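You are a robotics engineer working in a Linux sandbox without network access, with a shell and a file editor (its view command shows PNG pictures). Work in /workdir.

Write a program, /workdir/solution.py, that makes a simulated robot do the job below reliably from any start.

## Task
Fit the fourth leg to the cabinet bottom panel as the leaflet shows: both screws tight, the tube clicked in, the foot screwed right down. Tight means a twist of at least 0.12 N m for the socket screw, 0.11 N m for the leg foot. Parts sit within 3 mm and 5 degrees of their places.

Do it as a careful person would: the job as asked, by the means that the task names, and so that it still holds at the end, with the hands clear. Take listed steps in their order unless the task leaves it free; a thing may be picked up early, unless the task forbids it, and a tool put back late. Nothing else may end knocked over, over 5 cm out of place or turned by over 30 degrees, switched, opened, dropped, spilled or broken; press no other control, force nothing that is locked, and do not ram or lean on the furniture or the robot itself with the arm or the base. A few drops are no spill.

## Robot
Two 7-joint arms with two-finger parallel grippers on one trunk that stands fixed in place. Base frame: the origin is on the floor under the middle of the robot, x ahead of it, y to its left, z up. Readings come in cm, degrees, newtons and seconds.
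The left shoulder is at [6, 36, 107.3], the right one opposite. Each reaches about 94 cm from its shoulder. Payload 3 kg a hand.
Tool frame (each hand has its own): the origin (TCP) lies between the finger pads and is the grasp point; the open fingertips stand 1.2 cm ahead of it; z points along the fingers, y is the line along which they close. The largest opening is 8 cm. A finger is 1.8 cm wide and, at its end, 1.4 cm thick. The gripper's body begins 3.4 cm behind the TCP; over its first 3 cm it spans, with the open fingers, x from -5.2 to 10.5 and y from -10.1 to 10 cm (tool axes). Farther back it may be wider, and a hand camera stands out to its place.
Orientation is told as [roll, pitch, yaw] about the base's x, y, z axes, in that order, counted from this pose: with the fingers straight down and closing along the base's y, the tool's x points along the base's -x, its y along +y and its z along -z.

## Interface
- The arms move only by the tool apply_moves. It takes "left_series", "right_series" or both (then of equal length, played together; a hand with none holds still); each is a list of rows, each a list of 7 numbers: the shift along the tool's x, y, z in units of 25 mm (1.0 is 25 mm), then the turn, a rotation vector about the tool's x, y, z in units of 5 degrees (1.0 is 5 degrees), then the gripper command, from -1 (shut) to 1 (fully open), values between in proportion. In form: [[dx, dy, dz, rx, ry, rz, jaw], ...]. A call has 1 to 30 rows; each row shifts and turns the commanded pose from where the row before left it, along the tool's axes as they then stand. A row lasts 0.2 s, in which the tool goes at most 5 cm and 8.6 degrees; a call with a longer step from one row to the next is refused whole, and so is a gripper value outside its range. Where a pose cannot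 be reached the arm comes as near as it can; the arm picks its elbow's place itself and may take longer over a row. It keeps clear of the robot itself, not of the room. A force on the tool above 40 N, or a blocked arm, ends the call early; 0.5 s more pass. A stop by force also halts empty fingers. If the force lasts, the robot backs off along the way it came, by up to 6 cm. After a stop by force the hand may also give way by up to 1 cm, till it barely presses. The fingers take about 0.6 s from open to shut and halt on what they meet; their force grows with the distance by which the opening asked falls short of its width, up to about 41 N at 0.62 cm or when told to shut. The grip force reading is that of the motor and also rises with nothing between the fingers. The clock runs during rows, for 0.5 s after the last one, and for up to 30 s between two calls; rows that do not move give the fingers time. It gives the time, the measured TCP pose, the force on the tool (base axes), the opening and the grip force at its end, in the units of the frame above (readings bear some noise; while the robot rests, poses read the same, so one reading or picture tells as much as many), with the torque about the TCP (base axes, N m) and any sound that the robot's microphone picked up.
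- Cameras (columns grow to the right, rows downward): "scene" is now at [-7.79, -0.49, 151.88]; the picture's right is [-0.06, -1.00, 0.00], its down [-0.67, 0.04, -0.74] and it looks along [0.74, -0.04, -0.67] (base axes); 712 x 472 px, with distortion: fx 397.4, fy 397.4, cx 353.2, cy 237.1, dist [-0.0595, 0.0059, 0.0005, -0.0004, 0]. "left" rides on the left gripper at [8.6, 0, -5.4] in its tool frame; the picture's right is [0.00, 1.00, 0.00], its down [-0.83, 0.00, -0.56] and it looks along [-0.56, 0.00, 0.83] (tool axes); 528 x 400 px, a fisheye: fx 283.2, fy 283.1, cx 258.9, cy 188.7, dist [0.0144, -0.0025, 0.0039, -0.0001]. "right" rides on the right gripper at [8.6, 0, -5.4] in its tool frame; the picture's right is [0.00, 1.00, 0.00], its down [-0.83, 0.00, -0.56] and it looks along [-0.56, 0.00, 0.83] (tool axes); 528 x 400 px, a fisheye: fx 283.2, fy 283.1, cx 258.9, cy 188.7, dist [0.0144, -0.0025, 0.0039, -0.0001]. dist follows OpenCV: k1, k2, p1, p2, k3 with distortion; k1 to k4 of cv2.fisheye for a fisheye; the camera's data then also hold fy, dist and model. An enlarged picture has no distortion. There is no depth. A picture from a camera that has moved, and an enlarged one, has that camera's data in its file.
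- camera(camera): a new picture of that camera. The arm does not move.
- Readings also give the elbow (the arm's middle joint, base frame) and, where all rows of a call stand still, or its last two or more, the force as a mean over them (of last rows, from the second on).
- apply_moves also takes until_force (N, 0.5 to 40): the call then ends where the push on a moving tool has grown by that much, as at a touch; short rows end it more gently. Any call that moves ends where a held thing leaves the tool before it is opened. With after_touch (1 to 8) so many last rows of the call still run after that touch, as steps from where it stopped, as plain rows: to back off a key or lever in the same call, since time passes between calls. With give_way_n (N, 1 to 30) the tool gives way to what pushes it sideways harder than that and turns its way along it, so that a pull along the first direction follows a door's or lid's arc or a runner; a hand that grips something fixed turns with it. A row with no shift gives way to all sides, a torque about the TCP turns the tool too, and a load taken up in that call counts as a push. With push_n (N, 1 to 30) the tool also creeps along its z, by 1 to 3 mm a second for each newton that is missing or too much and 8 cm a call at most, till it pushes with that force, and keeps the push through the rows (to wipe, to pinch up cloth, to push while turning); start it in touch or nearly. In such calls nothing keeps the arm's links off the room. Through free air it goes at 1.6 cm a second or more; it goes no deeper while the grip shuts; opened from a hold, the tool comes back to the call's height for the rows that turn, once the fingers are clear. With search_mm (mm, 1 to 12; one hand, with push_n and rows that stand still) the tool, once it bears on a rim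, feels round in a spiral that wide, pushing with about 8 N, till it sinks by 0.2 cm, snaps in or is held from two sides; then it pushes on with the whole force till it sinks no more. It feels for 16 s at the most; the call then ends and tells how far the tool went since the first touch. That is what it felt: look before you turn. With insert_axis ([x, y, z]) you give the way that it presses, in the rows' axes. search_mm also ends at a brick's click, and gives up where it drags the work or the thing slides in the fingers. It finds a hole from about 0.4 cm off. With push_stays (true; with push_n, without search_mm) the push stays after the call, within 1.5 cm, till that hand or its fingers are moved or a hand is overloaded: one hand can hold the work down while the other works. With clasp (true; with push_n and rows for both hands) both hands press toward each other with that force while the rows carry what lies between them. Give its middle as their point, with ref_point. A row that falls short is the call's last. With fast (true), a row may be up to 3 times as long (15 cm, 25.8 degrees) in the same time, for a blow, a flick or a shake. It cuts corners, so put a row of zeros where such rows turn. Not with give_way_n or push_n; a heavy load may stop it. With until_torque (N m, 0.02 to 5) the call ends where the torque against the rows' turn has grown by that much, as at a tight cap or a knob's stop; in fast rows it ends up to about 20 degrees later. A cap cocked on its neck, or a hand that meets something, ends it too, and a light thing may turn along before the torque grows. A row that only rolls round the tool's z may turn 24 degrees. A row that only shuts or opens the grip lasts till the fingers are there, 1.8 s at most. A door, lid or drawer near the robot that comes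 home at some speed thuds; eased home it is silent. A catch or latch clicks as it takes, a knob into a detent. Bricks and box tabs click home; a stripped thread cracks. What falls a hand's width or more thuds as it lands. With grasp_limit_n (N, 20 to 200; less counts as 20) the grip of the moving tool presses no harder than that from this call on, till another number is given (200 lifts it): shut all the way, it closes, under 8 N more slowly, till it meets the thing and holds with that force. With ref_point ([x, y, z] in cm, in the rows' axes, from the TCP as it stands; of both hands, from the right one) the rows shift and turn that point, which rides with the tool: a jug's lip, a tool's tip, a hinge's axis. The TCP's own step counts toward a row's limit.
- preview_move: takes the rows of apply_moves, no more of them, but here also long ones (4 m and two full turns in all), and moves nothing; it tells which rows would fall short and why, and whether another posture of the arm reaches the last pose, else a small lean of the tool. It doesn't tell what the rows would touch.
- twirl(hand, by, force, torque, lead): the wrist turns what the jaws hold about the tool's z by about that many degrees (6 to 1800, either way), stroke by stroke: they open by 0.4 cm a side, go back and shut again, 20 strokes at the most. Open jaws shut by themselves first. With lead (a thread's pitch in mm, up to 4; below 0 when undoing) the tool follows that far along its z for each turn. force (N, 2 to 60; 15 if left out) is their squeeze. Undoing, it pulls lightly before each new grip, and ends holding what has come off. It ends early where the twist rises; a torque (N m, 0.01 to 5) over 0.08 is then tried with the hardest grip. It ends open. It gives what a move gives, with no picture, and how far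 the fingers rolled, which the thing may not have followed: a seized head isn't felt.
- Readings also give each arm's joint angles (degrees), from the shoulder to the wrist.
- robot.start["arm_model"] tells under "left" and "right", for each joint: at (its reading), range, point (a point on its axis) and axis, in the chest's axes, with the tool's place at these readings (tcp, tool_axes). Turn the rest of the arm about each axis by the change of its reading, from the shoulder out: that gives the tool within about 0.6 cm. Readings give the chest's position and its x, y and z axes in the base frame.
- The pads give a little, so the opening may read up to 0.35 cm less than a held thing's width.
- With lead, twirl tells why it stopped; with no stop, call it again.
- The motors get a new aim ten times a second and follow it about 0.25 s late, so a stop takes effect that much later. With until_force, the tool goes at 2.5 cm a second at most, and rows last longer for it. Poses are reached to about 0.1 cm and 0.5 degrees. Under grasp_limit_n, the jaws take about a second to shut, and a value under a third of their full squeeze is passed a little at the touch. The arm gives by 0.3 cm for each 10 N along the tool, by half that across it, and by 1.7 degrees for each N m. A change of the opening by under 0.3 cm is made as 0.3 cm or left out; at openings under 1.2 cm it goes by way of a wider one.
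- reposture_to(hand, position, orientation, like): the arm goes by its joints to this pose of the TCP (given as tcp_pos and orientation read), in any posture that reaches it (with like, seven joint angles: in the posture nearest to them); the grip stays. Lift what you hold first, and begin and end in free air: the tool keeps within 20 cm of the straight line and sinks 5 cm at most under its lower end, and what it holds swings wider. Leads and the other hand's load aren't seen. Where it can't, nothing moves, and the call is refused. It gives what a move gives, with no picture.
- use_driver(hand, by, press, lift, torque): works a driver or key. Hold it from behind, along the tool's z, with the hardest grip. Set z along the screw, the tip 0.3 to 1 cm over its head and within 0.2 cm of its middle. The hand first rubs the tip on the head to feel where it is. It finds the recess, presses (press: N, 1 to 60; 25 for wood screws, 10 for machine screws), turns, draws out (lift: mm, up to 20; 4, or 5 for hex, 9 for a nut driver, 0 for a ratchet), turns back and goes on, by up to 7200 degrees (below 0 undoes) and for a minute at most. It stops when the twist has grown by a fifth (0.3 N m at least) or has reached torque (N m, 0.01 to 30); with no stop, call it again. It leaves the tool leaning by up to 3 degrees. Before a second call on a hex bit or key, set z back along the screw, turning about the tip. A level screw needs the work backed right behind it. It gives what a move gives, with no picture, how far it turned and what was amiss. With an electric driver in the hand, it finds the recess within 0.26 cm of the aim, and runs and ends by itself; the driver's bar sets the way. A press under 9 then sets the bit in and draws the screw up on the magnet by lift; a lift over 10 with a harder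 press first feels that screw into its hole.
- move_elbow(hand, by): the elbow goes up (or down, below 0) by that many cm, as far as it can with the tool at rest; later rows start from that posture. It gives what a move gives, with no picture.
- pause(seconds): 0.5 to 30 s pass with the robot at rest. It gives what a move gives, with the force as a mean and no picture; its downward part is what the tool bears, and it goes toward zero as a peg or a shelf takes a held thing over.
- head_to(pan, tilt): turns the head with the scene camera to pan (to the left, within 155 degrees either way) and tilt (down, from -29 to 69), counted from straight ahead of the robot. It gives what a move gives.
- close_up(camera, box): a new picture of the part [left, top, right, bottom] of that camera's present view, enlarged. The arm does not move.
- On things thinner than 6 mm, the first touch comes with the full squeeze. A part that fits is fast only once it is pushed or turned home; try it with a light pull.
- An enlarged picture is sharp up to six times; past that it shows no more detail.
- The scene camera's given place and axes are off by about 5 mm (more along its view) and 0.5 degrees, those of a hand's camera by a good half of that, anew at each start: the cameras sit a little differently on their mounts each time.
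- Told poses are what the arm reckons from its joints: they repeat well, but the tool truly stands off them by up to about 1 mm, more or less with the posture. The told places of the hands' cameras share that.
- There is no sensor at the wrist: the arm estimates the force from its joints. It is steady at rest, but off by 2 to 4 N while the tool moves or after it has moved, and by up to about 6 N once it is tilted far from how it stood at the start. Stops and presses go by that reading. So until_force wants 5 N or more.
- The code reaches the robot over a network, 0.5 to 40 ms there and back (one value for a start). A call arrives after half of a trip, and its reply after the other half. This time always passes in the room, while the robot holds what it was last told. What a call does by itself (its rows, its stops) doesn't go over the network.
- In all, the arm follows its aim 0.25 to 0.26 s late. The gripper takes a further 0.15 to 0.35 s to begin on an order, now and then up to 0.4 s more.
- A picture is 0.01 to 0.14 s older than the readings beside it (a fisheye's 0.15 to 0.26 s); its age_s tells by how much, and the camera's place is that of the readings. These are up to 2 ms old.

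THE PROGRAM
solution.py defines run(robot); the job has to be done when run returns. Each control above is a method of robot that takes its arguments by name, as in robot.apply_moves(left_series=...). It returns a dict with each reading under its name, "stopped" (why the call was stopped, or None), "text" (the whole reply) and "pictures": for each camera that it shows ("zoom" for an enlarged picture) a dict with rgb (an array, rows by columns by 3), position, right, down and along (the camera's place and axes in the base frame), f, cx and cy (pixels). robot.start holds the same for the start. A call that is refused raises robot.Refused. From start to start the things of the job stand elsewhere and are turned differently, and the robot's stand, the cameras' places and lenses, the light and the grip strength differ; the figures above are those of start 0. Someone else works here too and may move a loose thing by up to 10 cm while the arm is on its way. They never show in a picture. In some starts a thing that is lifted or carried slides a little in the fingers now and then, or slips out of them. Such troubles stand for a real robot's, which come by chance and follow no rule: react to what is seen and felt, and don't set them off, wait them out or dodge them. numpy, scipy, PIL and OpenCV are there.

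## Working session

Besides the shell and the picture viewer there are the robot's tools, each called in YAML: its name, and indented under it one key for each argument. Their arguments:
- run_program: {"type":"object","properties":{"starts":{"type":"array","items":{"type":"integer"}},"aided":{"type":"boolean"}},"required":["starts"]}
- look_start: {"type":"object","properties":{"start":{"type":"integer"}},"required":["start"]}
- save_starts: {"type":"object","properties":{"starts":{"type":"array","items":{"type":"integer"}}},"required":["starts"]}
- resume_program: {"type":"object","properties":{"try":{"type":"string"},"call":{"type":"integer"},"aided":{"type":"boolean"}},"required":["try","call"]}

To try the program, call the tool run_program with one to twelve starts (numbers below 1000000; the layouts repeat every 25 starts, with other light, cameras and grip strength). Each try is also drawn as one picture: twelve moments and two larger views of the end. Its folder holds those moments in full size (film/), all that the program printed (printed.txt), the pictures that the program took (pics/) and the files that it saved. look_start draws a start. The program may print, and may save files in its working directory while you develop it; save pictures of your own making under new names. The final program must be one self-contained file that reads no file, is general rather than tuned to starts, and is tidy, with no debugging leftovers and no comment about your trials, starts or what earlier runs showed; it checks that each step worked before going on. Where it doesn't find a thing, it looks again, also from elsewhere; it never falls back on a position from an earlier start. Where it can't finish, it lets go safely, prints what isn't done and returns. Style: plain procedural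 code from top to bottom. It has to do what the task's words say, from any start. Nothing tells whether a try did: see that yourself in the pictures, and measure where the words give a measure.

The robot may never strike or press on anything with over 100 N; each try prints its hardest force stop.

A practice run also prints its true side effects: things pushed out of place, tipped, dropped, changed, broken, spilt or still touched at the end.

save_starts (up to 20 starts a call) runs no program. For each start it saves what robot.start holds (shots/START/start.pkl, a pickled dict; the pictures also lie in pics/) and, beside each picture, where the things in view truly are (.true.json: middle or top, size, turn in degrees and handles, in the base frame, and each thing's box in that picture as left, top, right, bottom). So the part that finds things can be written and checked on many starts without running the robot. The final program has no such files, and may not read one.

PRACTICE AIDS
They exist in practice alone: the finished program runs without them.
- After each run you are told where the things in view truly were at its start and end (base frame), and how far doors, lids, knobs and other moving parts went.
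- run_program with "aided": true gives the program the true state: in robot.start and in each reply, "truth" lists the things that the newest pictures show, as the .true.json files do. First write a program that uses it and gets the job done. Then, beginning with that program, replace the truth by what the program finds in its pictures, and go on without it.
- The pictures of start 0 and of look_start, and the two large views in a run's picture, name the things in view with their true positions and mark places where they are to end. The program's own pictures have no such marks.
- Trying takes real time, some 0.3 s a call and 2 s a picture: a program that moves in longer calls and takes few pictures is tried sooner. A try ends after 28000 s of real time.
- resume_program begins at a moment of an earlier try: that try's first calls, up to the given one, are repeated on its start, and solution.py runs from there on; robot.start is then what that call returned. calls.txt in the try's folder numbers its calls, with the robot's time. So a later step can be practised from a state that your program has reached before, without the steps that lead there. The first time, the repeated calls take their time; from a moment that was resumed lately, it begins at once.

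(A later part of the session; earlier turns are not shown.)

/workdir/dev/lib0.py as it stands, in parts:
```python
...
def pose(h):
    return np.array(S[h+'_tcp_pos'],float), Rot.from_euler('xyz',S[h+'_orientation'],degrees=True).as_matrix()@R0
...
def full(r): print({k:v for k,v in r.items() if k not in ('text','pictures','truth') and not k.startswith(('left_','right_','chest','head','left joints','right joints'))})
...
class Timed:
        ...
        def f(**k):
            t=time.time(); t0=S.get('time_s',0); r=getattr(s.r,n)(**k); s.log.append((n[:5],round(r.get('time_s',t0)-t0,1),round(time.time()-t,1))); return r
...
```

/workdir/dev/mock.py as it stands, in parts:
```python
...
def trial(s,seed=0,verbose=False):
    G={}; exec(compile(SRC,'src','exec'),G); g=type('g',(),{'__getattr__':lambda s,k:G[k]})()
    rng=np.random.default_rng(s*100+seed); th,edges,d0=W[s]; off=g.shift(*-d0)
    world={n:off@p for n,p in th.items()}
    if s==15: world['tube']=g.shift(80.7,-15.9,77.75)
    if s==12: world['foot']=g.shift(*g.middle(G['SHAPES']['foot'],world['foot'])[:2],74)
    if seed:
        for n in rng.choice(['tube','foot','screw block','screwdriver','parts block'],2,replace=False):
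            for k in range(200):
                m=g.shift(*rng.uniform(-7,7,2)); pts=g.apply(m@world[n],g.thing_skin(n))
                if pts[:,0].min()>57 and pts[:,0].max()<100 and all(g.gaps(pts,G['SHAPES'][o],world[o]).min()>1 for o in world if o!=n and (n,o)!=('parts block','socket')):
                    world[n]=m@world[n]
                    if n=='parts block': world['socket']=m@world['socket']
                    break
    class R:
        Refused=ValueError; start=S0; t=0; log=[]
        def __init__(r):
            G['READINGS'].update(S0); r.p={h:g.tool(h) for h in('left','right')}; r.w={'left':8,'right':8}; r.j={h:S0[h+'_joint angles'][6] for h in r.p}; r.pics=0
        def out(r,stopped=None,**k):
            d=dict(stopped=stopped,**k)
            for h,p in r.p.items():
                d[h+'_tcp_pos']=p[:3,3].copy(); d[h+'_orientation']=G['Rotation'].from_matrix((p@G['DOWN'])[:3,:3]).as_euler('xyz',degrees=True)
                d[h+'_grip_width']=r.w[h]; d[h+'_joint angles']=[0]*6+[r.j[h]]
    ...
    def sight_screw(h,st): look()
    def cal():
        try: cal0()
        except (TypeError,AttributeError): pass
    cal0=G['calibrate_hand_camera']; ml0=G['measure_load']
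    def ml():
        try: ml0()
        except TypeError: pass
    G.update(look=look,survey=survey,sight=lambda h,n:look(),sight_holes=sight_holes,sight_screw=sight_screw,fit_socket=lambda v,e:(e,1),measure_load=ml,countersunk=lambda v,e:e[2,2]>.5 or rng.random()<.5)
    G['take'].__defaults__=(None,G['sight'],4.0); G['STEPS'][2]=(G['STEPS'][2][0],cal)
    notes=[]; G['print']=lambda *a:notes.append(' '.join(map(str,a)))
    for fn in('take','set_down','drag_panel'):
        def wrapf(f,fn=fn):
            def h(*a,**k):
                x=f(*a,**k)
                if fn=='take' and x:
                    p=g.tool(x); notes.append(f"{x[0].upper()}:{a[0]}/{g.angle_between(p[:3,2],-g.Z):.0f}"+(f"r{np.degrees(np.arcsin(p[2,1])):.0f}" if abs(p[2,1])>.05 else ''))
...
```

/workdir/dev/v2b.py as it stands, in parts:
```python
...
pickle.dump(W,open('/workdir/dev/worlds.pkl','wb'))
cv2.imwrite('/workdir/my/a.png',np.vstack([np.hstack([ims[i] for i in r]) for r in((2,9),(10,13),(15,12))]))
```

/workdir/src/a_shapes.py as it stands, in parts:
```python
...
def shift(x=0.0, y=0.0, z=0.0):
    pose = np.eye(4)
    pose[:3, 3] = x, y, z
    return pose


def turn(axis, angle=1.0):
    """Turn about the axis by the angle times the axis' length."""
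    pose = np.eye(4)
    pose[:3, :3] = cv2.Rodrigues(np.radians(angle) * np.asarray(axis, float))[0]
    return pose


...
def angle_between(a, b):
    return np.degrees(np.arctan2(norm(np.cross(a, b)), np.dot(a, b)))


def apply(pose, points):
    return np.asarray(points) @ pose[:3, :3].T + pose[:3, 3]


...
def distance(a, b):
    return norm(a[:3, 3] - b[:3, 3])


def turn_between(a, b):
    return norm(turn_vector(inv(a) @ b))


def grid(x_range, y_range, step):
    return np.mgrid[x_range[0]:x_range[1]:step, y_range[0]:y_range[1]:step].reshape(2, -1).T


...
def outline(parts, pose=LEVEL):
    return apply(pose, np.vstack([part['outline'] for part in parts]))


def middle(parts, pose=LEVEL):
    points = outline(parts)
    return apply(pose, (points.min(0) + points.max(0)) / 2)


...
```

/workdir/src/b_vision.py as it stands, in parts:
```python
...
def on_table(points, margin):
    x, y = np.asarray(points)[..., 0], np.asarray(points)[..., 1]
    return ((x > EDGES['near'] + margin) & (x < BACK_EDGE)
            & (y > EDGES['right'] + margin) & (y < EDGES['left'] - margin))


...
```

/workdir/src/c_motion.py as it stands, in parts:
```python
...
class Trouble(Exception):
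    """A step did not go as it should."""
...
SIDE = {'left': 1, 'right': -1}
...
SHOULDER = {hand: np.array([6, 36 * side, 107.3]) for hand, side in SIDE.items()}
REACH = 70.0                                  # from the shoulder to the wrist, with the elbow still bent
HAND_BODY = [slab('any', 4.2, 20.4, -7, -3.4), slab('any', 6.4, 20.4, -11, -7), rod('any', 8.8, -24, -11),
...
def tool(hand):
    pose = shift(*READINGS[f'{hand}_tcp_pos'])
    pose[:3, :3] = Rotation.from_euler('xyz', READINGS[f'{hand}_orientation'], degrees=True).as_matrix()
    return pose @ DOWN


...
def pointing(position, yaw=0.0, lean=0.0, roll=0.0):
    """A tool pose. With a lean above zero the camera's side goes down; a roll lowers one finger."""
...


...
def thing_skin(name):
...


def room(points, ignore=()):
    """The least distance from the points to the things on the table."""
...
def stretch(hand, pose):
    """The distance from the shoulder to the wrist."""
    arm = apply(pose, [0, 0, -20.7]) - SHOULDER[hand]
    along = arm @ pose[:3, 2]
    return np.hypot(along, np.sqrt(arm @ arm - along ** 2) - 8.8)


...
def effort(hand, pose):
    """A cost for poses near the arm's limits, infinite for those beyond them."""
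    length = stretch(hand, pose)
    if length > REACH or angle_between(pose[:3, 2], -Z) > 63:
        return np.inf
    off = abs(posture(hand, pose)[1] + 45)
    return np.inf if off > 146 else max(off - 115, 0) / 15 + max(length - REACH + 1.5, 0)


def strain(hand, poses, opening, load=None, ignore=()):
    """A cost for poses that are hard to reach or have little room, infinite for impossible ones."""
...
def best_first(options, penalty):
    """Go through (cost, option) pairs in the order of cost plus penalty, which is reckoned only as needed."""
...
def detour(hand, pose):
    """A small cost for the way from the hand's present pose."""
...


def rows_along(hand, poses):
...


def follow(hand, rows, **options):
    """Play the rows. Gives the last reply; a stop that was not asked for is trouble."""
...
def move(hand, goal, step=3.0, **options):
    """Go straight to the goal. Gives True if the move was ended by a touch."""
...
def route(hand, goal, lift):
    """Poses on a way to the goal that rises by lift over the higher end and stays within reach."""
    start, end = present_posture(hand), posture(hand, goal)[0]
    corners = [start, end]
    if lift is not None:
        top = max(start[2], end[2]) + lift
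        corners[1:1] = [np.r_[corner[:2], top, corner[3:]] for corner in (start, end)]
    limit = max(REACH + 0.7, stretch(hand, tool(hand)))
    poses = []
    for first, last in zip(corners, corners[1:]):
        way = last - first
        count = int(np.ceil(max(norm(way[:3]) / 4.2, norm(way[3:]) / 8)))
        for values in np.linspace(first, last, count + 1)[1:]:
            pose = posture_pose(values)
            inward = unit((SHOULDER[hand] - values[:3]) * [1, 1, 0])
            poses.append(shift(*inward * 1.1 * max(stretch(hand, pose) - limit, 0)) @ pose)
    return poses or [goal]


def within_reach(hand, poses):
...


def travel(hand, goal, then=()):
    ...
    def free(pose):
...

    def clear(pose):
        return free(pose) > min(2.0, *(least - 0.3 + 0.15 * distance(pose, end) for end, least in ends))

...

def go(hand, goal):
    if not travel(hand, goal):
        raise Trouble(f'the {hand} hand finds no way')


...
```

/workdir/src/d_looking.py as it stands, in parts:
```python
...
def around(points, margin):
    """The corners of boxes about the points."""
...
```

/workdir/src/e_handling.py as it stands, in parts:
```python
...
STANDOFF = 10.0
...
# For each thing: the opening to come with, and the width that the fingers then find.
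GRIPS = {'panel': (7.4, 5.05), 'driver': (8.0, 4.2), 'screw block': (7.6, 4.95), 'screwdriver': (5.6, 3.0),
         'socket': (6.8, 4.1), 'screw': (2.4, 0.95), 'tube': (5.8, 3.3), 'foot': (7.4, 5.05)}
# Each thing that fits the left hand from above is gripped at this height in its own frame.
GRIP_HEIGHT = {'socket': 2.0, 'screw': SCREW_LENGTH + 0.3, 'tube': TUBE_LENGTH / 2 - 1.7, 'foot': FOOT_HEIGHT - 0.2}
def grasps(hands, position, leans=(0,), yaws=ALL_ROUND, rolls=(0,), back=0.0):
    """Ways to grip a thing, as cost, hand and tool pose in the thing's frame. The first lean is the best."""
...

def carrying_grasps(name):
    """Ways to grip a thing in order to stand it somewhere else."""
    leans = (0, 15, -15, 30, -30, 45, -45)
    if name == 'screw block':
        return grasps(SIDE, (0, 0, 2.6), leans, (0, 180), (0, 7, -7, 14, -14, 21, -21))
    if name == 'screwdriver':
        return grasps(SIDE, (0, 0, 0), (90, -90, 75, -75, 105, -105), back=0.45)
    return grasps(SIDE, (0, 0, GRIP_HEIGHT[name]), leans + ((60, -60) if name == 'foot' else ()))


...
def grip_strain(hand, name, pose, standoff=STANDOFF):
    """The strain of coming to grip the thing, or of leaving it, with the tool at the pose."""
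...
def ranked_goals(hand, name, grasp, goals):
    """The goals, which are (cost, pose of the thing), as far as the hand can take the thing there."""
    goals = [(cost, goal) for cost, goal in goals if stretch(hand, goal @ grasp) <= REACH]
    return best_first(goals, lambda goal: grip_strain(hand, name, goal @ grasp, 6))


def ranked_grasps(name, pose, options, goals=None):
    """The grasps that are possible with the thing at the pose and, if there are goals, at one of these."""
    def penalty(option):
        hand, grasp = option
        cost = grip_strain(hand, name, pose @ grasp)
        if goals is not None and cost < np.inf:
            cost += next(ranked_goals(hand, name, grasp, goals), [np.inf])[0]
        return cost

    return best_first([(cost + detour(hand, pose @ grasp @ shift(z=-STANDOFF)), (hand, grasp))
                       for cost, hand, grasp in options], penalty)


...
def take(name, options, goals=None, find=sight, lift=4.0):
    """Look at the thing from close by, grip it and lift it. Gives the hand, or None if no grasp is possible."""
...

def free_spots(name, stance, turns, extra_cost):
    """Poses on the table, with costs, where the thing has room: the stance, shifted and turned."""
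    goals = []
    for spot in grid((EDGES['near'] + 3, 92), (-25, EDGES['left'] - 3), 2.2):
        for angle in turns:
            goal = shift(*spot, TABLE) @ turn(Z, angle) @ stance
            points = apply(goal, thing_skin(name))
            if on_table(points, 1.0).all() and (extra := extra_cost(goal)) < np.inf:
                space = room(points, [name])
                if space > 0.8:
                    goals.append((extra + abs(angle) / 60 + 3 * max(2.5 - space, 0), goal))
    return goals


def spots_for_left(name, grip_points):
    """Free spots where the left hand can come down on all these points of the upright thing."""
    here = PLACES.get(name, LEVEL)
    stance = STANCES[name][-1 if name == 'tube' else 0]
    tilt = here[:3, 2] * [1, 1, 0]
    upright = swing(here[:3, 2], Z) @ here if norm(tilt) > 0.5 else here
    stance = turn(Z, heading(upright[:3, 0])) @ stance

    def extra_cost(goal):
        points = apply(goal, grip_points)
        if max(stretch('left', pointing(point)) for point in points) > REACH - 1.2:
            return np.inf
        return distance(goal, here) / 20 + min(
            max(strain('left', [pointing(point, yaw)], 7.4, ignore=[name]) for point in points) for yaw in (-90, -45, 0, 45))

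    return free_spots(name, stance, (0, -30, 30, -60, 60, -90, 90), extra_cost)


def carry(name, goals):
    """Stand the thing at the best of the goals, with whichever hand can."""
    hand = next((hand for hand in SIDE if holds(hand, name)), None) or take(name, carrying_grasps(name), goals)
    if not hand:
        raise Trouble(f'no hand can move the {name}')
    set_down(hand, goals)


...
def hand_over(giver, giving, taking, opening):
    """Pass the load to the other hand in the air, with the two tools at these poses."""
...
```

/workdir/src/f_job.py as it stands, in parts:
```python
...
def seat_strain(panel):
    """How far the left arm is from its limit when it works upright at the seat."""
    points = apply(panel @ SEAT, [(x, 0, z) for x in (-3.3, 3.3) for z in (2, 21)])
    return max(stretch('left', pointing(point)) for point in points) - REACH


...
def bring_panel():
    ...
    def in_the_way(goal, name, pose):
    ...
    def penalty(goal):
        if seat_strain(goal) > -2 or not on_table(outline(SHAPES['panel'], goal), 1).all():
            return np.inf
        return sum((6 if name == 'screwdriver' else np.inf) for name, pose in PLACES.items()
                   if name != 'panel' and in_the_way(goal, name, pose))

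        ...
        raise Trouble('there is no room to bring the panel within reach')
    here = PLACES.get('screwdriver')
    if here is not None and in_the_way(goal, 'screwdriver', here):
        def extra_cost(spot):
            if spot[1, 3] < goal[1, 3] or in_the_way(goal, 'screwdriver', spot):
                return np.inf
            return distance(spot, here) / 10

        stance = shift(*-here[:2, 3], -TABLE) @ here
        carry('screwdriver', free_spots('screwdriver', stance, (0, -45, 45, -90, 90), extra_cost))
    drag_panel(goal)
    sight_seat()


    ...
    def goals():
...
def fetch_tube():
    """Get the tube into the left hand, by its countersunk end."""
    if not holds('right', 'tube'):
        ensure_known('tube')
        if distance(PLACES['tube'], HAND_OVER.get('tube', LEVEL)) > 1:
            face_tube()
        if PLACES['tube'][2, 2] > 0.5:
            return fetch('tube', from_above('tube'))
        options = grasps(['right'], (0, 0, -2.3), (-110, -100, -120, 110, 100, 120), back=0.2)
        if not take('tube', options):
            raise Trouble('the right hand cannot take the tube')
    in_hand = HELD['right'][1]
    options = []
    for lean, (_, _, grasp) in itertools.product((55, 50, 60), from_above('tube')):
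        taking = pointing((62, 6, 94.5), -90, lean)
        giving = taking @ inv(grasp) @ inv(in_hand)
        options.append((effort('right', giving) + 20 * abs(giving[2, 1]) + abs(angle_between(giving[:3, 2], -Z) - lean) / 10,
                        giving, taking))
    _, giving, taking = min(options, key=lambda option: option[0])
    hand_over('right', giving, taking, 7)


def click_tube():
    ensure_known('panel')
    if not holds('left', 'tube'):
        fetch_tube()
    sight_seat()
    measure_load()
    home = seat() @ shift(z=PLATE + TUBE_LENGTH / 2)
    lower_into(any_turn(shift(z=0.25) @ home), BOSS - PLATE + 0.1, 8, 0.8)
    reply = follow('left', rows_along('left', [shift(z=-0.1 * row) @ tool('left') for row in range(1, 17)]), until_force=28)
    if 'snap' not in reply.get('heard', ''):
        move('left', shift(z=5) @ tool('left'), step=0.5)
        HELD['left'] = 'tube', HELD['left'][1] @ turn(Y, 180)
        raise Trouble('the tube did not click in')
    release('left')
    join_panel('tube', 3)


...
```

```bash
cd /workdir; python3 - <<'E'
s=open('src/c_motion.py').read()
s=s.replace("REACH = 70.0                                  # from the shoulder to the wrist, with the elbow still bent","REACH = 71.0                                  # from the shoulder to the wrist, with the elbow still bent")
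s=s.replace('''    arm = apply(pose, [0, 0, -20.7]) - SHOULDER[hand]
    along = arm @ pose[:3, 2]
    return np.hypot(along, np.sqrt(arm @ arm - along ** 2) - 8.8)
''','''    arm = pose[..., :3, 3] - 20.7 * pose[..., :3, 2] - SHOULDER[hand]
    along = np.sum(arm * pose[..., :3, 2], axis=-1)
    return np.hypot(along, np.sqrt(np.sum(arm * arm, axis=-1) - along ** 2) - 8.8)
''').replace("max(length - REACH + 1.5, 0)","0.5 * max(length - REACH + 2.5, 0) ** 2").replace("max(REACH + 0.7, stretch","max(REACH, stretch")
open('src/c_motion.py','w').write(s)
s=open('src/e_handling.py').read()
s=s.replace("""    goals = [(cost, goal) for cost, goal in goals if stretch(hand, goal @ grasp) <= REACH]
    return best_first(goals, lambda""","""    reached = stretch(hand, np.array([goal for _, goal in goals]).reshape(-1, 4, 4) @ grasp) <= REACH
    return best_first(itertools.compress(goals, reached), lambda""").replace("> REACH - 1.2:","> REACH - 1.7:")
open('src/e_handling.py','w').write(s)
s=open('src/f_job.py').read()
s=s.replace("< -0.7:","< -1.2:").replace("seat_strain(goal) > -2 ","seat_strain(goal) > -2.7 ")
a=s.index("        options = grasps(['right'], (0, 0, -2.3)"); b=s.index("def click_tube")
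s=s[:a]+'''        leans = [side * lean for lean in (110, 100, 120, 90, 80, 70) for side in (-1, 1) if side > 0 or lean >= 100]
        options = [(cost + 3 * back, hand, grasp) for back in (0.2, 0.7)
                   for cost, hand, grasp in grasps(['right'], (0, 0, -2.3), leans, np.arange(0, 360, 7.5), back=back)]
        if not take('tube', options):
            raise Trouble('the right hand cannot take the tube')
    in_hand = HELD['right'][1]
    lean = angle_between(in_hand[:3, 2], -Z) / 2
    taking = pointing((62, 6, 94.5), -90, lean)
    givings = [taking @ inv(pointing((0, 0, GRIP_HEIGHT['tube']), yaw)) @ inv(in_hand) for yaw in np.arange(0, 360, 7.5)]
    hand_over('right', min(givings, key=lambda giving: giving[2, 2]), taking, 7)


'''+s[b:]
open('src/f_job.py','w').write(s)
E
cat > dev/plot.py <<'E'
import cv2,numpy as np
def plot(G,marks=()):
    im=np.full((330,760,3),230,np.uint8); f=lambda p:np.c_[(70-p[:,1])*6,(106-p[:,0])*6].astype(np.int32)
    E=G['EDGES']; cv2.polylines(im,[f(np.array([[E['near'],E['left']],[E['near'],E['right']],[101,E['right']],[101,E['left']]]))],True,(150,0,0))
    for y in(36,-36): cv2.circle(im,tuple(f(np.array([[6,y]]))[0].tolist()),78*6,(0,150,0))
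    for n,p in G['PLACES'].items():
        for part in G['SHAPES'][n]: cv2.polylines(im,[cv2.convexHull(f(G['apply'](p,part['outline'])))],True,(0,0,0))
    for p in marks: cv2.circle(im,tuple(f(np.array([p[:2]]))[0].tolist()),2,(0,0,255),-1)
    return im
E
cat > dev/m1.py <<'E'
from mock import *; from plot import *
ims=[]
for s in eval(sys.argv[1]):
    o,G=trial(*(s if isinstance(s,tuple) else (s,0)),True); print(o[:330]); im=plot(G); cv2.putText(im,str(s),(5,20),0,.7,(0,0,200),2); ims.append(im)
if len(ims)%2: ims.append(ims[0]*0)
cv2.imwrite('/workdir/my/a.png',np.vstack([np.hstack(ims[i:i+2]) for i in range(0,len(ims),2)]))
E
cd dev; export OMP_NUM_THREADS=1 OPENBLAS_NUM_THREADS=1; timeout 550 python3 m1.py "[0,2,6,15]"
```

```text
BAD 0/0 sim266 pics34 cpu18 L:panel/0 L:socket/12 R:screw block/15 @[68. -9.] L:screw/0 @[ 75. -20.] R:driver/62 Trouble: the right hand cannot take the tube Not done: click the tube in; screw the foot down; put the panel back; put the screwdriver back
BAD 2/0 sim11 pics2 cpu5 Trouble: no hand can move the screwdriver Not done: bring the panel within reach; measure the seat; seat the socket; stand the screws in their holes; put the screw block back; drive the screws; put the driver back; click the tube in; screw the foot down; put the panel back; put the screwdriver back
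ok  6/0 sim402 pics33 cpu20 L:socket/0 L:screw block/31r-7 @[61. 11.] L:screw/0 L:screw/0 L:screw block/31r-7 @[78.  2.] R:driver/62 R:tube/21r7 L:foot/0
BAD 15/0 sim76 pics12 cpu61 L:screwdriver/15 @[58. 55.] L:panel/0 L:socket/0 Trouble: no hand can move the screw block Not done: stand the screws in their holes; put the screw block back; drive the screws; put the driver back; click the tube in; screw the foot down; put the panel back; put the screwdriver back
```

View /workdir/my/a.png

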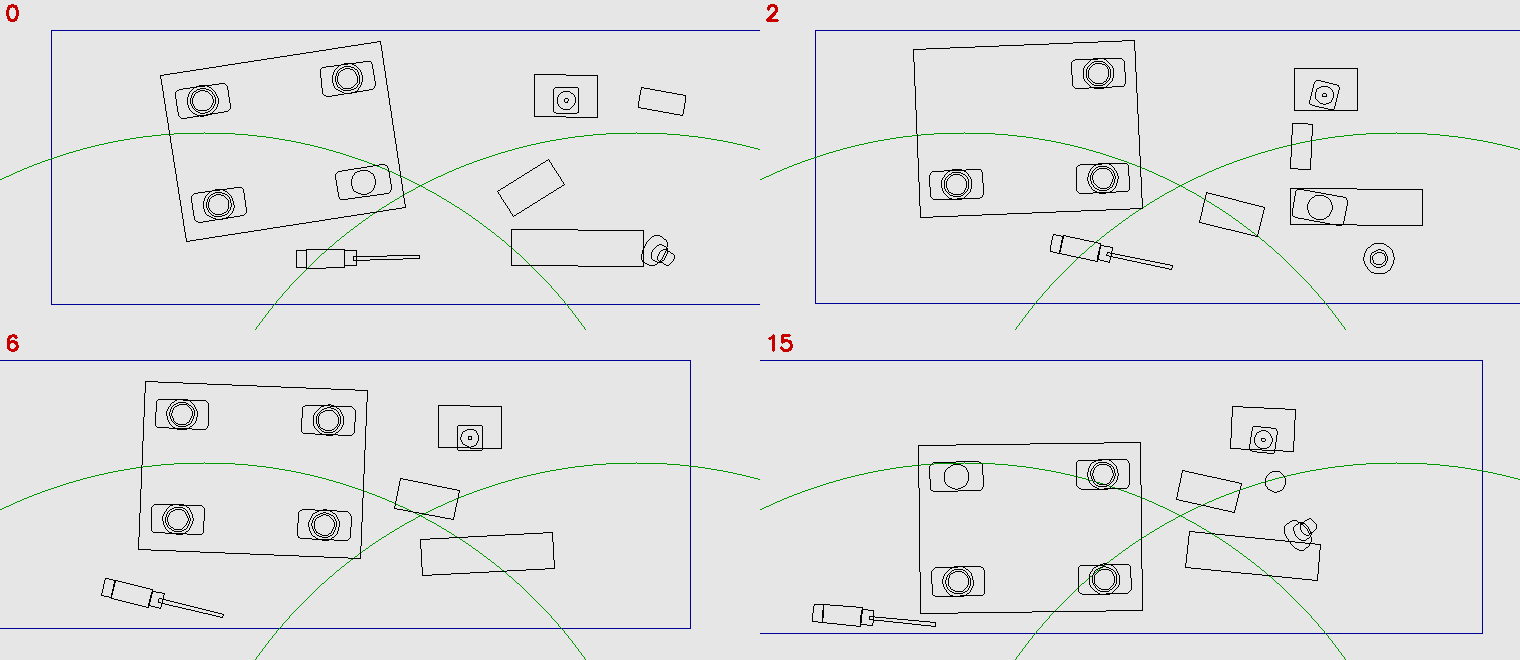

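```bash
cd /workdir; python3 - <<'E'
s=open('src/e_handling.py').read()
s=s.replace("'tube': (5.8, 3.3)","'tube': (5.2, 3.3)").replace("(90, -90, 75, -75, 105, -105), back","(90, -90, 75, -75, 105, -105, 60, -60, 120, -120), back")
s=s.replace("(-25, EDGES['left'] - 3), 2.2)","(EDGES['right'] + 3, EDGES['left'] - 3), 2.0)")
a=s.index("    for spot in grid((EDGES['near'] + 3"); b=s.index("def spots_for_left")
s=s[:a]+'''    for spot in grid((EDGES['near'] + 2.6, 84), (EDGES['right'] + 3, EDGES['left'] - 3), 2.0):
        for angle in turns:
            goal = shift(*spot, TABLE) @ turn(Z, angle) @ stance
            points = apply(goal, thing_skin(name))
            if on_table(points, 1.0).all() and (extra := extra_cost(goal)) < np.inf:
                space = room(points, [name])
                if space > 0.8:
                    goals.append((extra + abs(angle) / 60 + 3 * max(2.5 - space, 0), goal))
    return goals


'''+s[b:]
a=s.index("    def extra_cost(goal):\n        points = apply(goal, grip_points)"); b=s.index("def carry(")
s=s[:a]+'''    def extra_cost(goal):
        if goal[1, 3] > max(here[1, 3], 0) + 24:
            return np.inf
        reached = max(stretch('left', pointing(point)) for point in apply(goal, grip_points)) < REACH - 1.7
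        return distance(goal, here) / 20 if reached else np.inf

    def hand_room(point):
        poses = [(0, pointing(point, yaw)) for yaw in range(-180, 60, 45)]
        return next(best_first(poses, lambda pose: strain('left', [pose], GRIPS[name][0], ignore=[name])), [np.inf])[0]

    spots = free_spots(name, stance, (0, -40, 40, -80, 80), extra_cost)
    return [(cost + max(map(hand_room, apply(goal, grip_points))), goal) for cost, goal in spots]


'''+s[b:]
s=s.replace("""            if on_table(points, 1.0).all() and (extra := extra_cost(goal)) < np.inf:
""","""            if on_table(points, 1.0).all() and (extra := extra_cost(goal)) < np.inf:
""")
open('src/e_handling.py','w').write(s)
s=open('src/f_job.py').read()
s=s.replace("for back in (0.2, 0.7)","for back in (0.2, 0.5, 0.8)")
s=s.replace("""            if spot[1, 3] < goal[1, 3] or in_the_way(goal, 'screwdriver', spot):
                return np.inf
            return distance(spot, here) / 10
""","""            needed = -16 < middle(SHAPES['screwdriver'], spot)[1] < goal[1, 3]
            if spot[0, 3] > 74 or in_the_way(goal, 'screwdriver', spot):
                return np.inf
            return distance(spot, here) / 20 + 10 * needed
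""")
open('src/f_job.py','w').write(s)
E
cd dev; export OMP_NUM_THREADS=1 OPENBLAS_NUM_THREADS=1; timeout 580 python3 mock.py "range(24)" "[0]" | cut -c1-260
```

```text
ok  0/0 sim439 pics35 cpu9 L:panel/0 L:socket/12 R:screw block/15 L:screw/0 L:screw/0 R:screw block/15 R:driver/62 R:tube/15r-15 R:foot/32r13 L:foot/0 L:panel/0
BAD 1/0 sim53 pics11 cpu5 L:socket/0 R:screw block/17r-7 Trouble: the right hand cannot take the screw block to its place Not done: stand the screws in their holes; put the screw block back; drive the screws; put the driver back; click the tube in; screw the f
BAD 2/0 sim468 pics36 cpu17 L:screwdriver/30 L:panel/0 R:socket/0 L:socket/12r-9 L:screw/0 R:driver/62 R:tube/10 R:foot/0 L:foot/0 Trouble: the left hand cannot take the screwdriver to its place Not done: put the screwdriver back
ok  3/0 sim392 pics33 cpu7 L:socket/0 L:screw block/30 L:screw/0 L:screw/0 L:screw block/30 R:driver/62 R:tube/20 L:foot/0
BAD 4/0 sim419 pics36 cpu8 L:socket/0 R:screw block/0 L:screw/0 R:driver/62 Trouble: the right hand cannot take the tube R:tube/20 R:foot/0 L:foot/0
BAD 5/0 sim428 pics40 cpu11 L:socket/0 R:screw block/0 L:screw/0 R:driver/62 Trouble: the right hand cannot take the tube R:tube/21r8 R:foot/0 L:foot/0
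ok  6/0 sim402 pics33 cpu7 L:socket/0 L:screw block/31r-7 L:screw/0 L:screw/0 L:screw block/31r-7 R:driver/62 R:tube/21r7 L:foot/0
BAD 7/0 sim407 pics38 cpu9 L:socket/0 L:screw block/14r14 L:screw/0 R:driver/62 Trouble: the right hand cannot take the tube R:tube/20 R:foot/60 L:foot/0
BAD 8/0 sim432 pics40 cpu10 L:socket/0 R:screw block/7r-7 L:screw/0 R:driver/62 Trouble: the right hand cannot take the tube R:tube/20 R:foot/0 L:foot/0
BAD 9/0 sim12 pics2 cpu1 Trouble: there is no room to bring the panel within reach Not done: bring the panel within reach; measure the seat; seat the socket; stand the screws in their holes; put the screw block back; drive the screws; put the driver back; clic
BAD 10/0 sim40 pics10 cpu5 L:socket/0 Trouble: no hand can move the screw block Not done: stand the screws in their holes; put the screw block back; drive the screws; put the driver back; click the tube in; screw the foot down; put the panel back; put the scre
BAD 11/0 sim116 pics18 cpu5 L:socket/0 R:screw block/14r-14 L:screw/0 Trouble: the right hand cannot take the screw block to its place Not done: put the screw block back; drive the screws; put the driver back; click the tube in; screw the foot down; put the pa
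ok  12/0 sim418 pics34 cpu9 L:socket/0 L:screw block/31r-7 L:screw/0 L:screw/0 L:screw block/31r-7 R:driver/62 R:tube/10 R:foot/0 L:foot/0
BAD 13/0 sim196 pics30 cpu5 L:socket/0 R:screw block/0 L:screw/0 R:driver/62 Trouble: the left hand cannot take the driver to its place Not done: drive the screws; put the driver back; click the tube in; screw the foot down; put the panel back; put the screwdr
BAD 14/0 sim130 pics19 cpu4 L:panel/0 L:socket/0 R:screw block/14r-14 L:screw/0 Trouble: the right hand cannot take the screw block to its place Not done: put the screw block back; drive the screws; put the driver back; click the tube in; screw the foot down; 
BAD 15/0 sim76 pics12 cpu6 L:screwdriver/15 L:panel/0 L:socket/0 Trouble: no hand can move the screw block Not done: stand the screws in their holes; put the screw block back; drive the screws; put the driver back; click the tube in; screw the foot down; put t
BAD 16/0 sim75 pics12 cpu6 L:screwdriver/0 L:panel/0 L:socket/0 Trouble: no hand can move the screw block Not done: stand the screws in their holes; put the screw block back; drive the screws; put the driver back; click the tube in; screw the foot down; put th
ok  17/0 sim423 pics34 cpu8 L:socket/12 R:screw block/31r-7 L:screw/0 L:screw/0 R:screw block/31r-7 R:driver/62 R:tube/12r8 R:foot/60 L:foot/0
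BAD 18/0 sim260 pics33 cpu7 L:socket/0 R:screw block/0 L:screw/0 R:driver/62 Trouble: the right hand cannot take the tube Not done: click the tube in; screw the foot down; put the panel back; put the screwdriver back
BAD 19/0 sim12 pics2 cpu1 Trouble: there is no room to bring the panel within reach Not done: bring the panel within reach; measure the seat; seat the socket; stand the screws in their holes; put the screw block back; drive the screws; put the driver back; cli
ok  20/0 sim395 pics33 cpu7 L:socket/0 L:screw/0 L:screw block/45r-7 L:screw/0 L:screw block/45r-7 R:driver/62 R:tube/20 L:foot/60
BAD 21/0 sim387 pics35 cpu7 L:socket/0 L:screw block/7r7 L:screw/0 R:driver/62 Trouble: the right hand cannot take the tube R:tube/20 L:foot/60
BAD 22/0 sim42 pics10 cpu5 L:socket/0 Trouble: no hand can move the screw block Not done: stand the screws in their holes; put the screw block back; drive the screws; put the driver back; click the tube in; screw the foot down; put the panel back; put the scre
BAD 23/0 sim41 pics10 cpu4 L:socket/12 Trouble: no hand can move the screw block Not done: stand the screws in their holes; put the screw block back; drive the screws; put the driver back; click the tube in; screw the foot down; put the panel back; put the scr
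```

```bash
cd /workdir/dev; export OMP_NUM_THREADS=1 OPENBLAS_NUM_THREADS=1; timeout 550 python3 m1.py "[1,9,10,13,16,18,19,22,23,4]" >/dev/null
```

```text
(no output)
```

View /workdir/my/a.png

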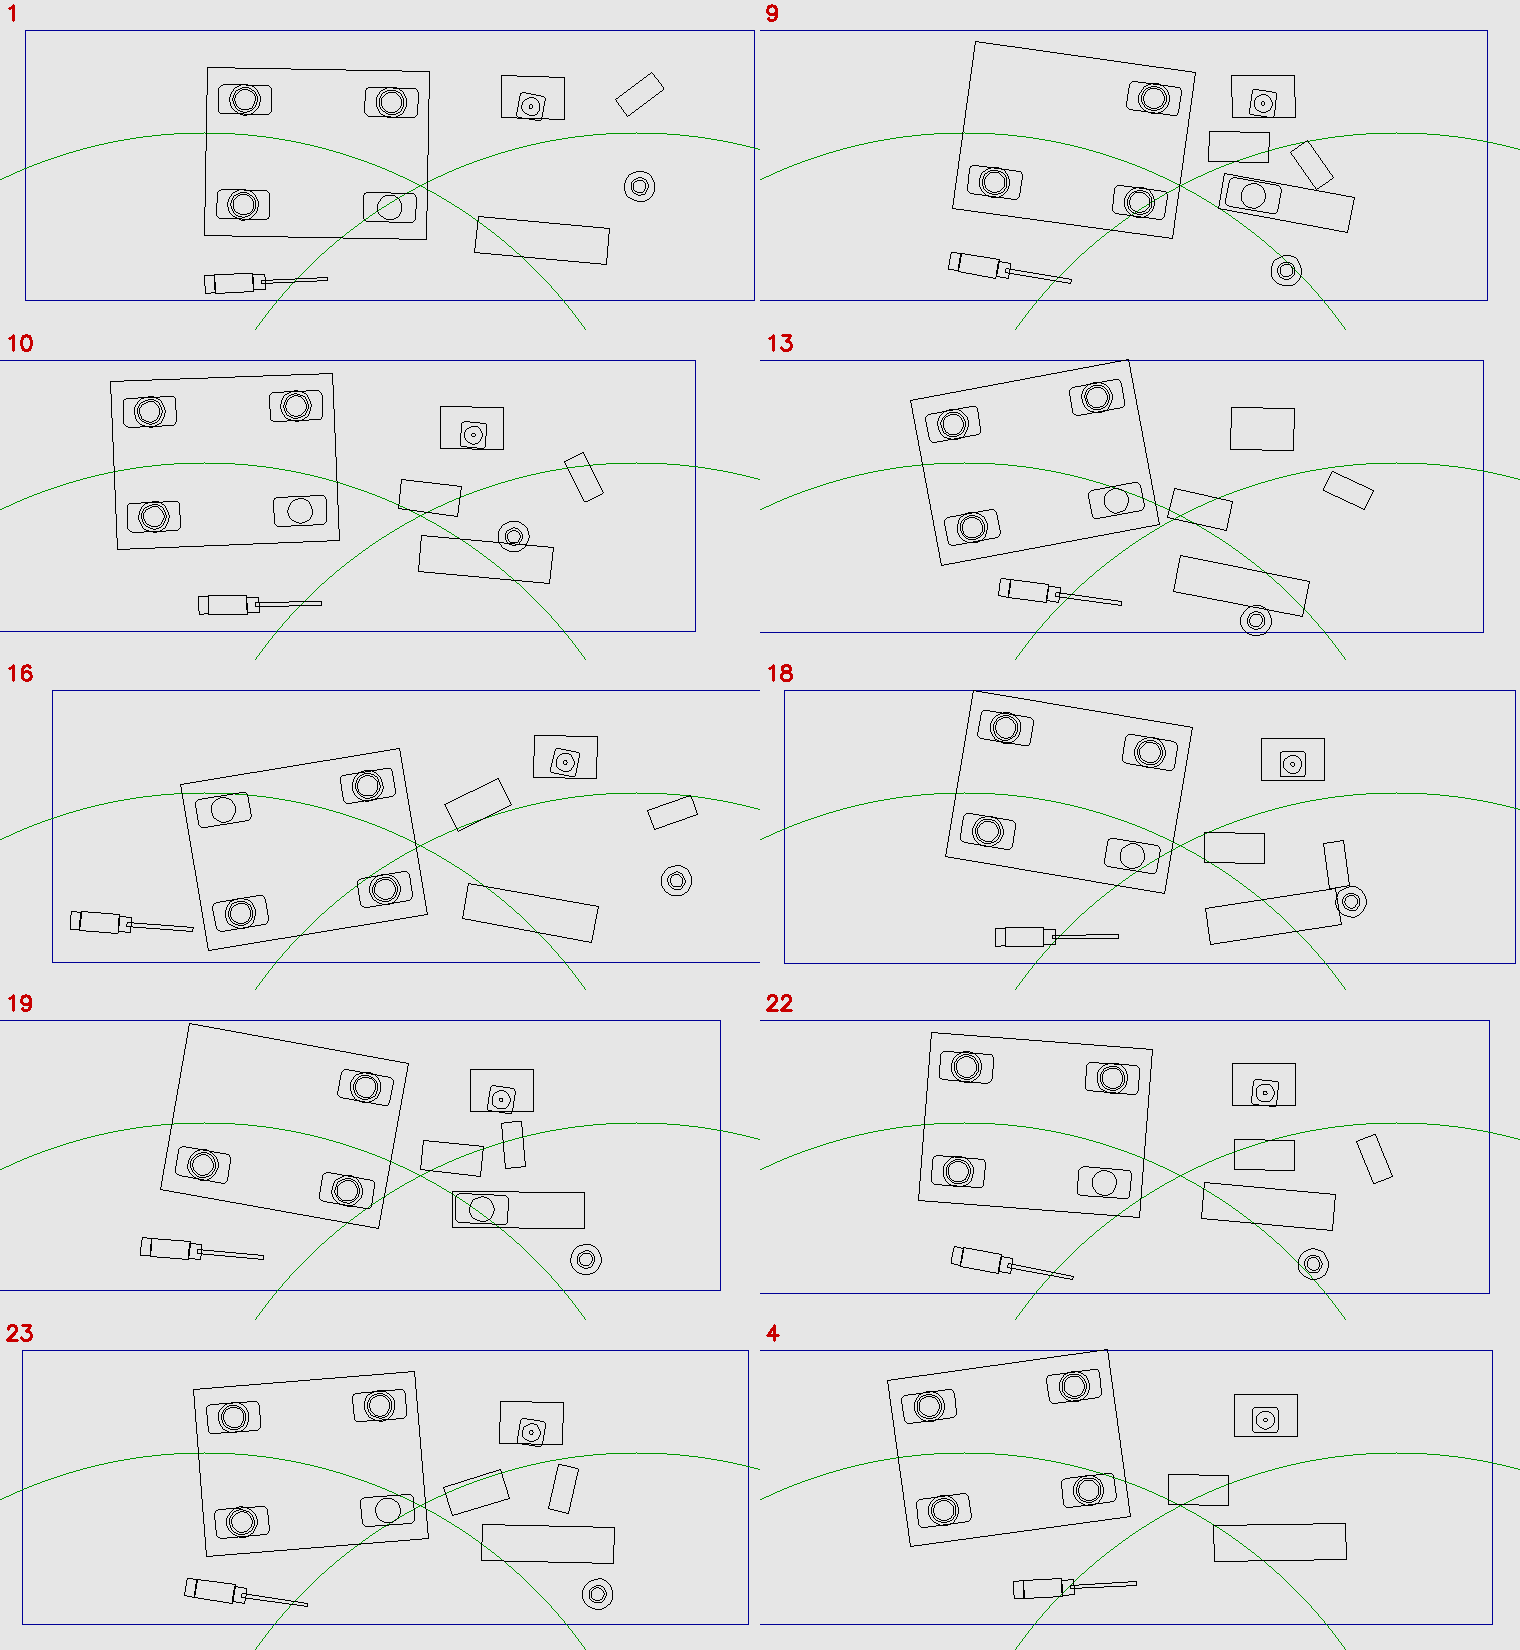

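```bash
cd /workdir; python3 - <<'E'
s=open('src/c_motion.py').read()
a=s.index("    def clear(pose):"); b=s.index("def go(hand")
s=s[:a]+'''    def clear(pose, margin):
        aside = [least - 0.3 + 0.15 * norm((pose - end)[:2, 3]) for end, least in ends]
        return free(pose) > min(margin, *aside)

    ends = [(pose, free(pose)) for pose in (tool(hand), goal)]
    previews = 0
    for margin, lift in itertools.product((2.0, 0.7), (None, 0, 3, 6, 10, 14, 19, 25)):
        poses = route(hand, goal, lift)
        if previews < 2 and all(clear(pose, margin) for pose in poses):
            previews += 1
            if within_reach(hand, poses + list(then)):
                follow(hand, rows_along(hand, poses))
                if distance(tool(hand), goal) > 1 or turn_between(tool(hand), goal) > 3:
                    move(hand, goal)
                return True
    return False


'''+s[b:]
open('src/c_motion.py','w').write(s)
s=open('src/e_handling.py').read()
s=s.replace("'screw block': (7.6, 4.95)","'screw block': (6.2, 4.95)")
s=s.replace("""        return grasps(SIDE, (0, 0, 2.6), leans, (0, 180), (0, 7, -7, 14, -14, 21, -21))
""","""        return [(cost + abs(x) / 3 + 2 * (z - 2.6), hand, grasp) for x in (0, -3.6, 3.6) for z in (2.6, 3.2)
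                for cost, hand, grasp in grasps(SIDE, (x, 0, z), leans, (0, 180), (0, 7, -7, 14, -14, 21, -21))]
    if name == 'tube' and abs(PLACES[name][2, 2]) < 0.5:
        return [option for z in (0, -2.3, 2.3) for option in side_grasps(SIDE, z, (90, 75, 105, 60, 120, 45, 135))]
""")
s=s.replace("""def carrying_grasps(name):""","""def side_grasps(hands, z, leans):
    \"\"\"Ways to grip a rod across its axis, at that height in its own frame.\"\"\"
    leans = [side * lean for lean in leans for side in (-1, 1)]
    return [(cost + 3 * back, hand, grasp) for back in (0.2, 0.5, 0.8)
            for cost, hand, grasp in grasps(hands, (0, 0, z), leans, np.arange(0, 360, 7.5), back=back)]


def carrying_grasps(name):""").replace("""        return grasps(SIDE, (0, 0, 0), (90, -90, 75, -75, 105, -105, 60, -60, 120, -120), back=0.45)
""","""        return side_grasps(SIDE, 0, (90, 75, 105, 60, 120))
""")
s=s.replace("""    return best_first([(cost + detour(hand, pose @ grasp @ shift(z=-STANDOFF)), (hand, grasp))
                       for cost, hand, grasp in options], penalty)
""","""    options = [option for option in options if (pose @ option[2])[2, 2] < -0.45]
    return best_first([(cost + detour(hand, pose @ grasp @ shift(z=-STANDOFF)), (hand, grasp))
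                       for cost, hand, grasp in options], penalty)
""")
s=s.replace("grip_strain(hand, name, goal @ grasp, 6))","grip_strain(hand, name, goal @ grasp, 3 if name == 'driver' else 6))")
s=s.replace("""def free_spots(name, stance, turns, extra_cost):
    \"\"\"Poses on the table, with costs, where the thing has room: the stance, shifted and turned.\"\"\"
""","""def free_spots(name, turns, extra_cost, stance=None):
    \"\"\"Poses on the table, with costs, where the thing has room: its present stance or another, shifted and turned.\"\"\"
    if stance is None:
        stance = shift(*-PLACES[name][:2, 3], -TABLE) @ PLACES[name]
""").replace("free_spots(name, stance, (0, -40, 40, -80, 80), extra_cost)","free_spots(name, (0, -40, 40, -80, 80), extra_cost, stance)")
open('src/e_handling.py','w').write(s)
s=open('src/f_job.py').read()
s=s.replace("outline(SHAPES['panel'], goal), 1).all()","outline(SHAPES['panel'], goal), -4).all()").replace("for z in (2, 21)]","for z in (2, 24)]")
s=s.replace("""        stance = shift(*-here[:2, 3], -TABLE) @ here
        carry('screwdriver', free_spots('screwdriver', stance, (0, -45, 45, -90, 90), extra_cost))
""","""        carry('screwdriver', free_spots('screwdriver', (0, -45, 45, -90, 90), extra_cost))
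""")
a=s.index("        leans = [side * lean for lean in (110"); b=s.index("    in_hand = HELD['right'][1]\n    lean")
s=s[:a]+'''        # The left hand will come to the free end, so the camera may be on that side only where it leans well away.
        options = [option for option in side_grasps(['right'], -2.3, (110, 100, 120, 90, 80, 70))
                   if option[2][2, 0] < 0 or option[2][2, 2] > 0.1]
        if not take('tube', options):
            def extra_cost(goal):
                handy = stretch('right', pointing(goal[:3, 3])) < REACH - 6 and goal[1, 3] < -15
                return 3 * (3 - room(apply(goal, around(np.zeros(3), 3)), ['tube'])) - goal[0, 2] if handy else np.inf

            carry('tube', free_spots('tube', range(-180, 180, 45), extra_cost))
            if not take('tube', options):
                raise Trouble('the right hand cannot take the tube')
'''+s[b:]
open('src/f_job.py','w').write(s)
E
cd dev; sed -i 's/countersunk=lambda v,e:e\[2,2\]>.5 or rng.random()<.5/countersunk=lambda v,e:e[:3,2]@axis>0/; s/^    class R:/    axis=world["tube"][:3,2]*(1 if s==15 or seed%2==0 else -1)\n    class R:/; s/^    if seed:/    if seed>1:/' mock.py; export OMP_NUM_THREADS=1 OPENBLAS_NUM_THREADS=1; timeout 580 python3 mock.py "range(24)" "[0]" | cut -c1-260 | sed 's/Not done.*//; s/L:screw\/0 //g; s/screw block/blk/g'
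```

```text
ok  0/0 sim461 pics36 cpu17 L:panel/0 L:socket/12 R:blk/0 R:blk/0 R:driver/62 R:tube/15r-15 R:tube/20 R:foot/32r13 L:foot/0 L:panel/0
ok  1/0 sim422 pics34 cpu9 L:socket/0 R:blk/30 R:blk/30 R:driver/62 R:tube/21r7 R:foot/0 L:foot/0
ok  2/0 sim474 pics36 cpu21 L:screwdriver/7r7 L:panel/0 R:socket/0 L:socket/12r6 R:driver/62 R:tube/12r7 R:foot/0 L:foot/0 L:panel/0 L:screwdriver/8r8
ok  3/0 sim381 pics33 cpu8 L:socket/0 L:blk/7r7 L:blk/7r7 R:driver/62 R:tube/20 L:foot/0
ok  4/0 sim417 pics34 cpu8 L:socket/0 R:blk/0 R:blk/0 R:driver/62 R:tube/20 R:foot/0 L:foot/0
ok  5/0 sim437 pics35 cpu23 L:socket/0 R:blk/0 R:blk/0 R:driver/62 R:tube/17r8 R:tube/20 R:foot/0 L:foot/0
ok  6/0 sim382 pics33 cpu7 L:socket/0 L:blk/15 L:blk/15 R:driver/62 R:tube/21r-8 L:foot/0
ok  7/0 sim403 pics34 cpu12 L:socket/0 L:blk/17r7 L:blk/14r14 R:driver/62 R:tube/20 R:foot/60 L:foot/0
ok  8/0 sim427 pics34 cpu10 L:socket/0 R:blk/7r-7 R:blk/7r-7 R:driver/62 R:tube/20 R:foot/0 L:foot/0
BAD 9/0 sim77 pics12 cpu9 L:screwdriver/0 L:panel/0 L:socket/12 Trouble: no hand can move the blk 
ok  10/0 sim412 pics34 cpu9 L:socket/0 L:blk/15 L:blk/15 R:driver/62 R:tube/7r7 R:foot/15 L:foot/0
ok  11/0 sim424 pics34 cpu15 L:socket/0 R:blk/14r-14 R:blk/14r-14 R:driver/62 R:tube/15r-15 R:foot/15 L:foot/0
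ok  12/0 sim417 pics34 cpu11 L:socket/0 R:blk/7r-7 R:blk/7r-7 R:driver/62 R:tube/10 R:foot/0 L:foot/0
ok  13/0 sim419 pics34 cpu10 L:panel/0 L:socket/0 R:blk/7r-7 R:blk/7r-7 R:driver/62 R:tube/10 L:foot/0 L:panel/0
ok  14/0 sim446 pics35 cpu12 L:panel/0 L:socket/0 R:blk/14r-14 R:blk/14r-14 R:driver/62 R:tube/12r7 R:foot/0 L:foot/0 L:panel/0
BAD 15/0 sim331 pics33 cpu19 L:screwdriver/15 L:panel/0 L:socket/0 R:blk/14r-14 R:blk/17r-7 R:driver/62 R:tube/30 L:tube/0 Trouble: no hand can move the foot 
BAD 16/0 sim76 pics12 cpu10 L:screwdriver/0 L:panel/0 L:socket/0 Trouble: no hand can move the blk 
ok  17/0 sim428 pics34 cpu9 L:socket/12 R:blk/0 R:blk/0 R:driver/62 R:tube/15r15 R:foot/60 L:foot/0
ok  18/0 sim429 pics34 cpu9 L:socket/0 R:blk/0 R:blk/0 R:driver/62 R:tube/7r7 R:foot/0 L:foot/0
ok  19/0 sim489 pics37 cpu14 L:screwdriver/0 L:panel/0 L:socket/0 R:blk/7r-7 R:blk/15 R:driver/62 R:tube/12r7 R:foot/0 L:foot/0 L:panel/0 L:screwdriver/0
ok  20/0 sim382 pics33 cpu7 L:socket/0 L:blk/15 L:blk/15 R:driver/62 R:tube/20 L:foot/60
ok  21/0 sim385 pics33 cpu11 L:socket/0 L:blk/7r7 L:blk/7r7 R:driver/62 R:tube/20 L:foot/60
BAD 22/0 sim42 pics10 cpu7 L:socket/0 Trouble: no hand can move the blk 
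ok  23/0 sim425 pics34 cpu8 L:socket/12 R:blk/0 R:blk/0 R:driver/62 R:tube/20 R:foot/0 L:foot/0
```

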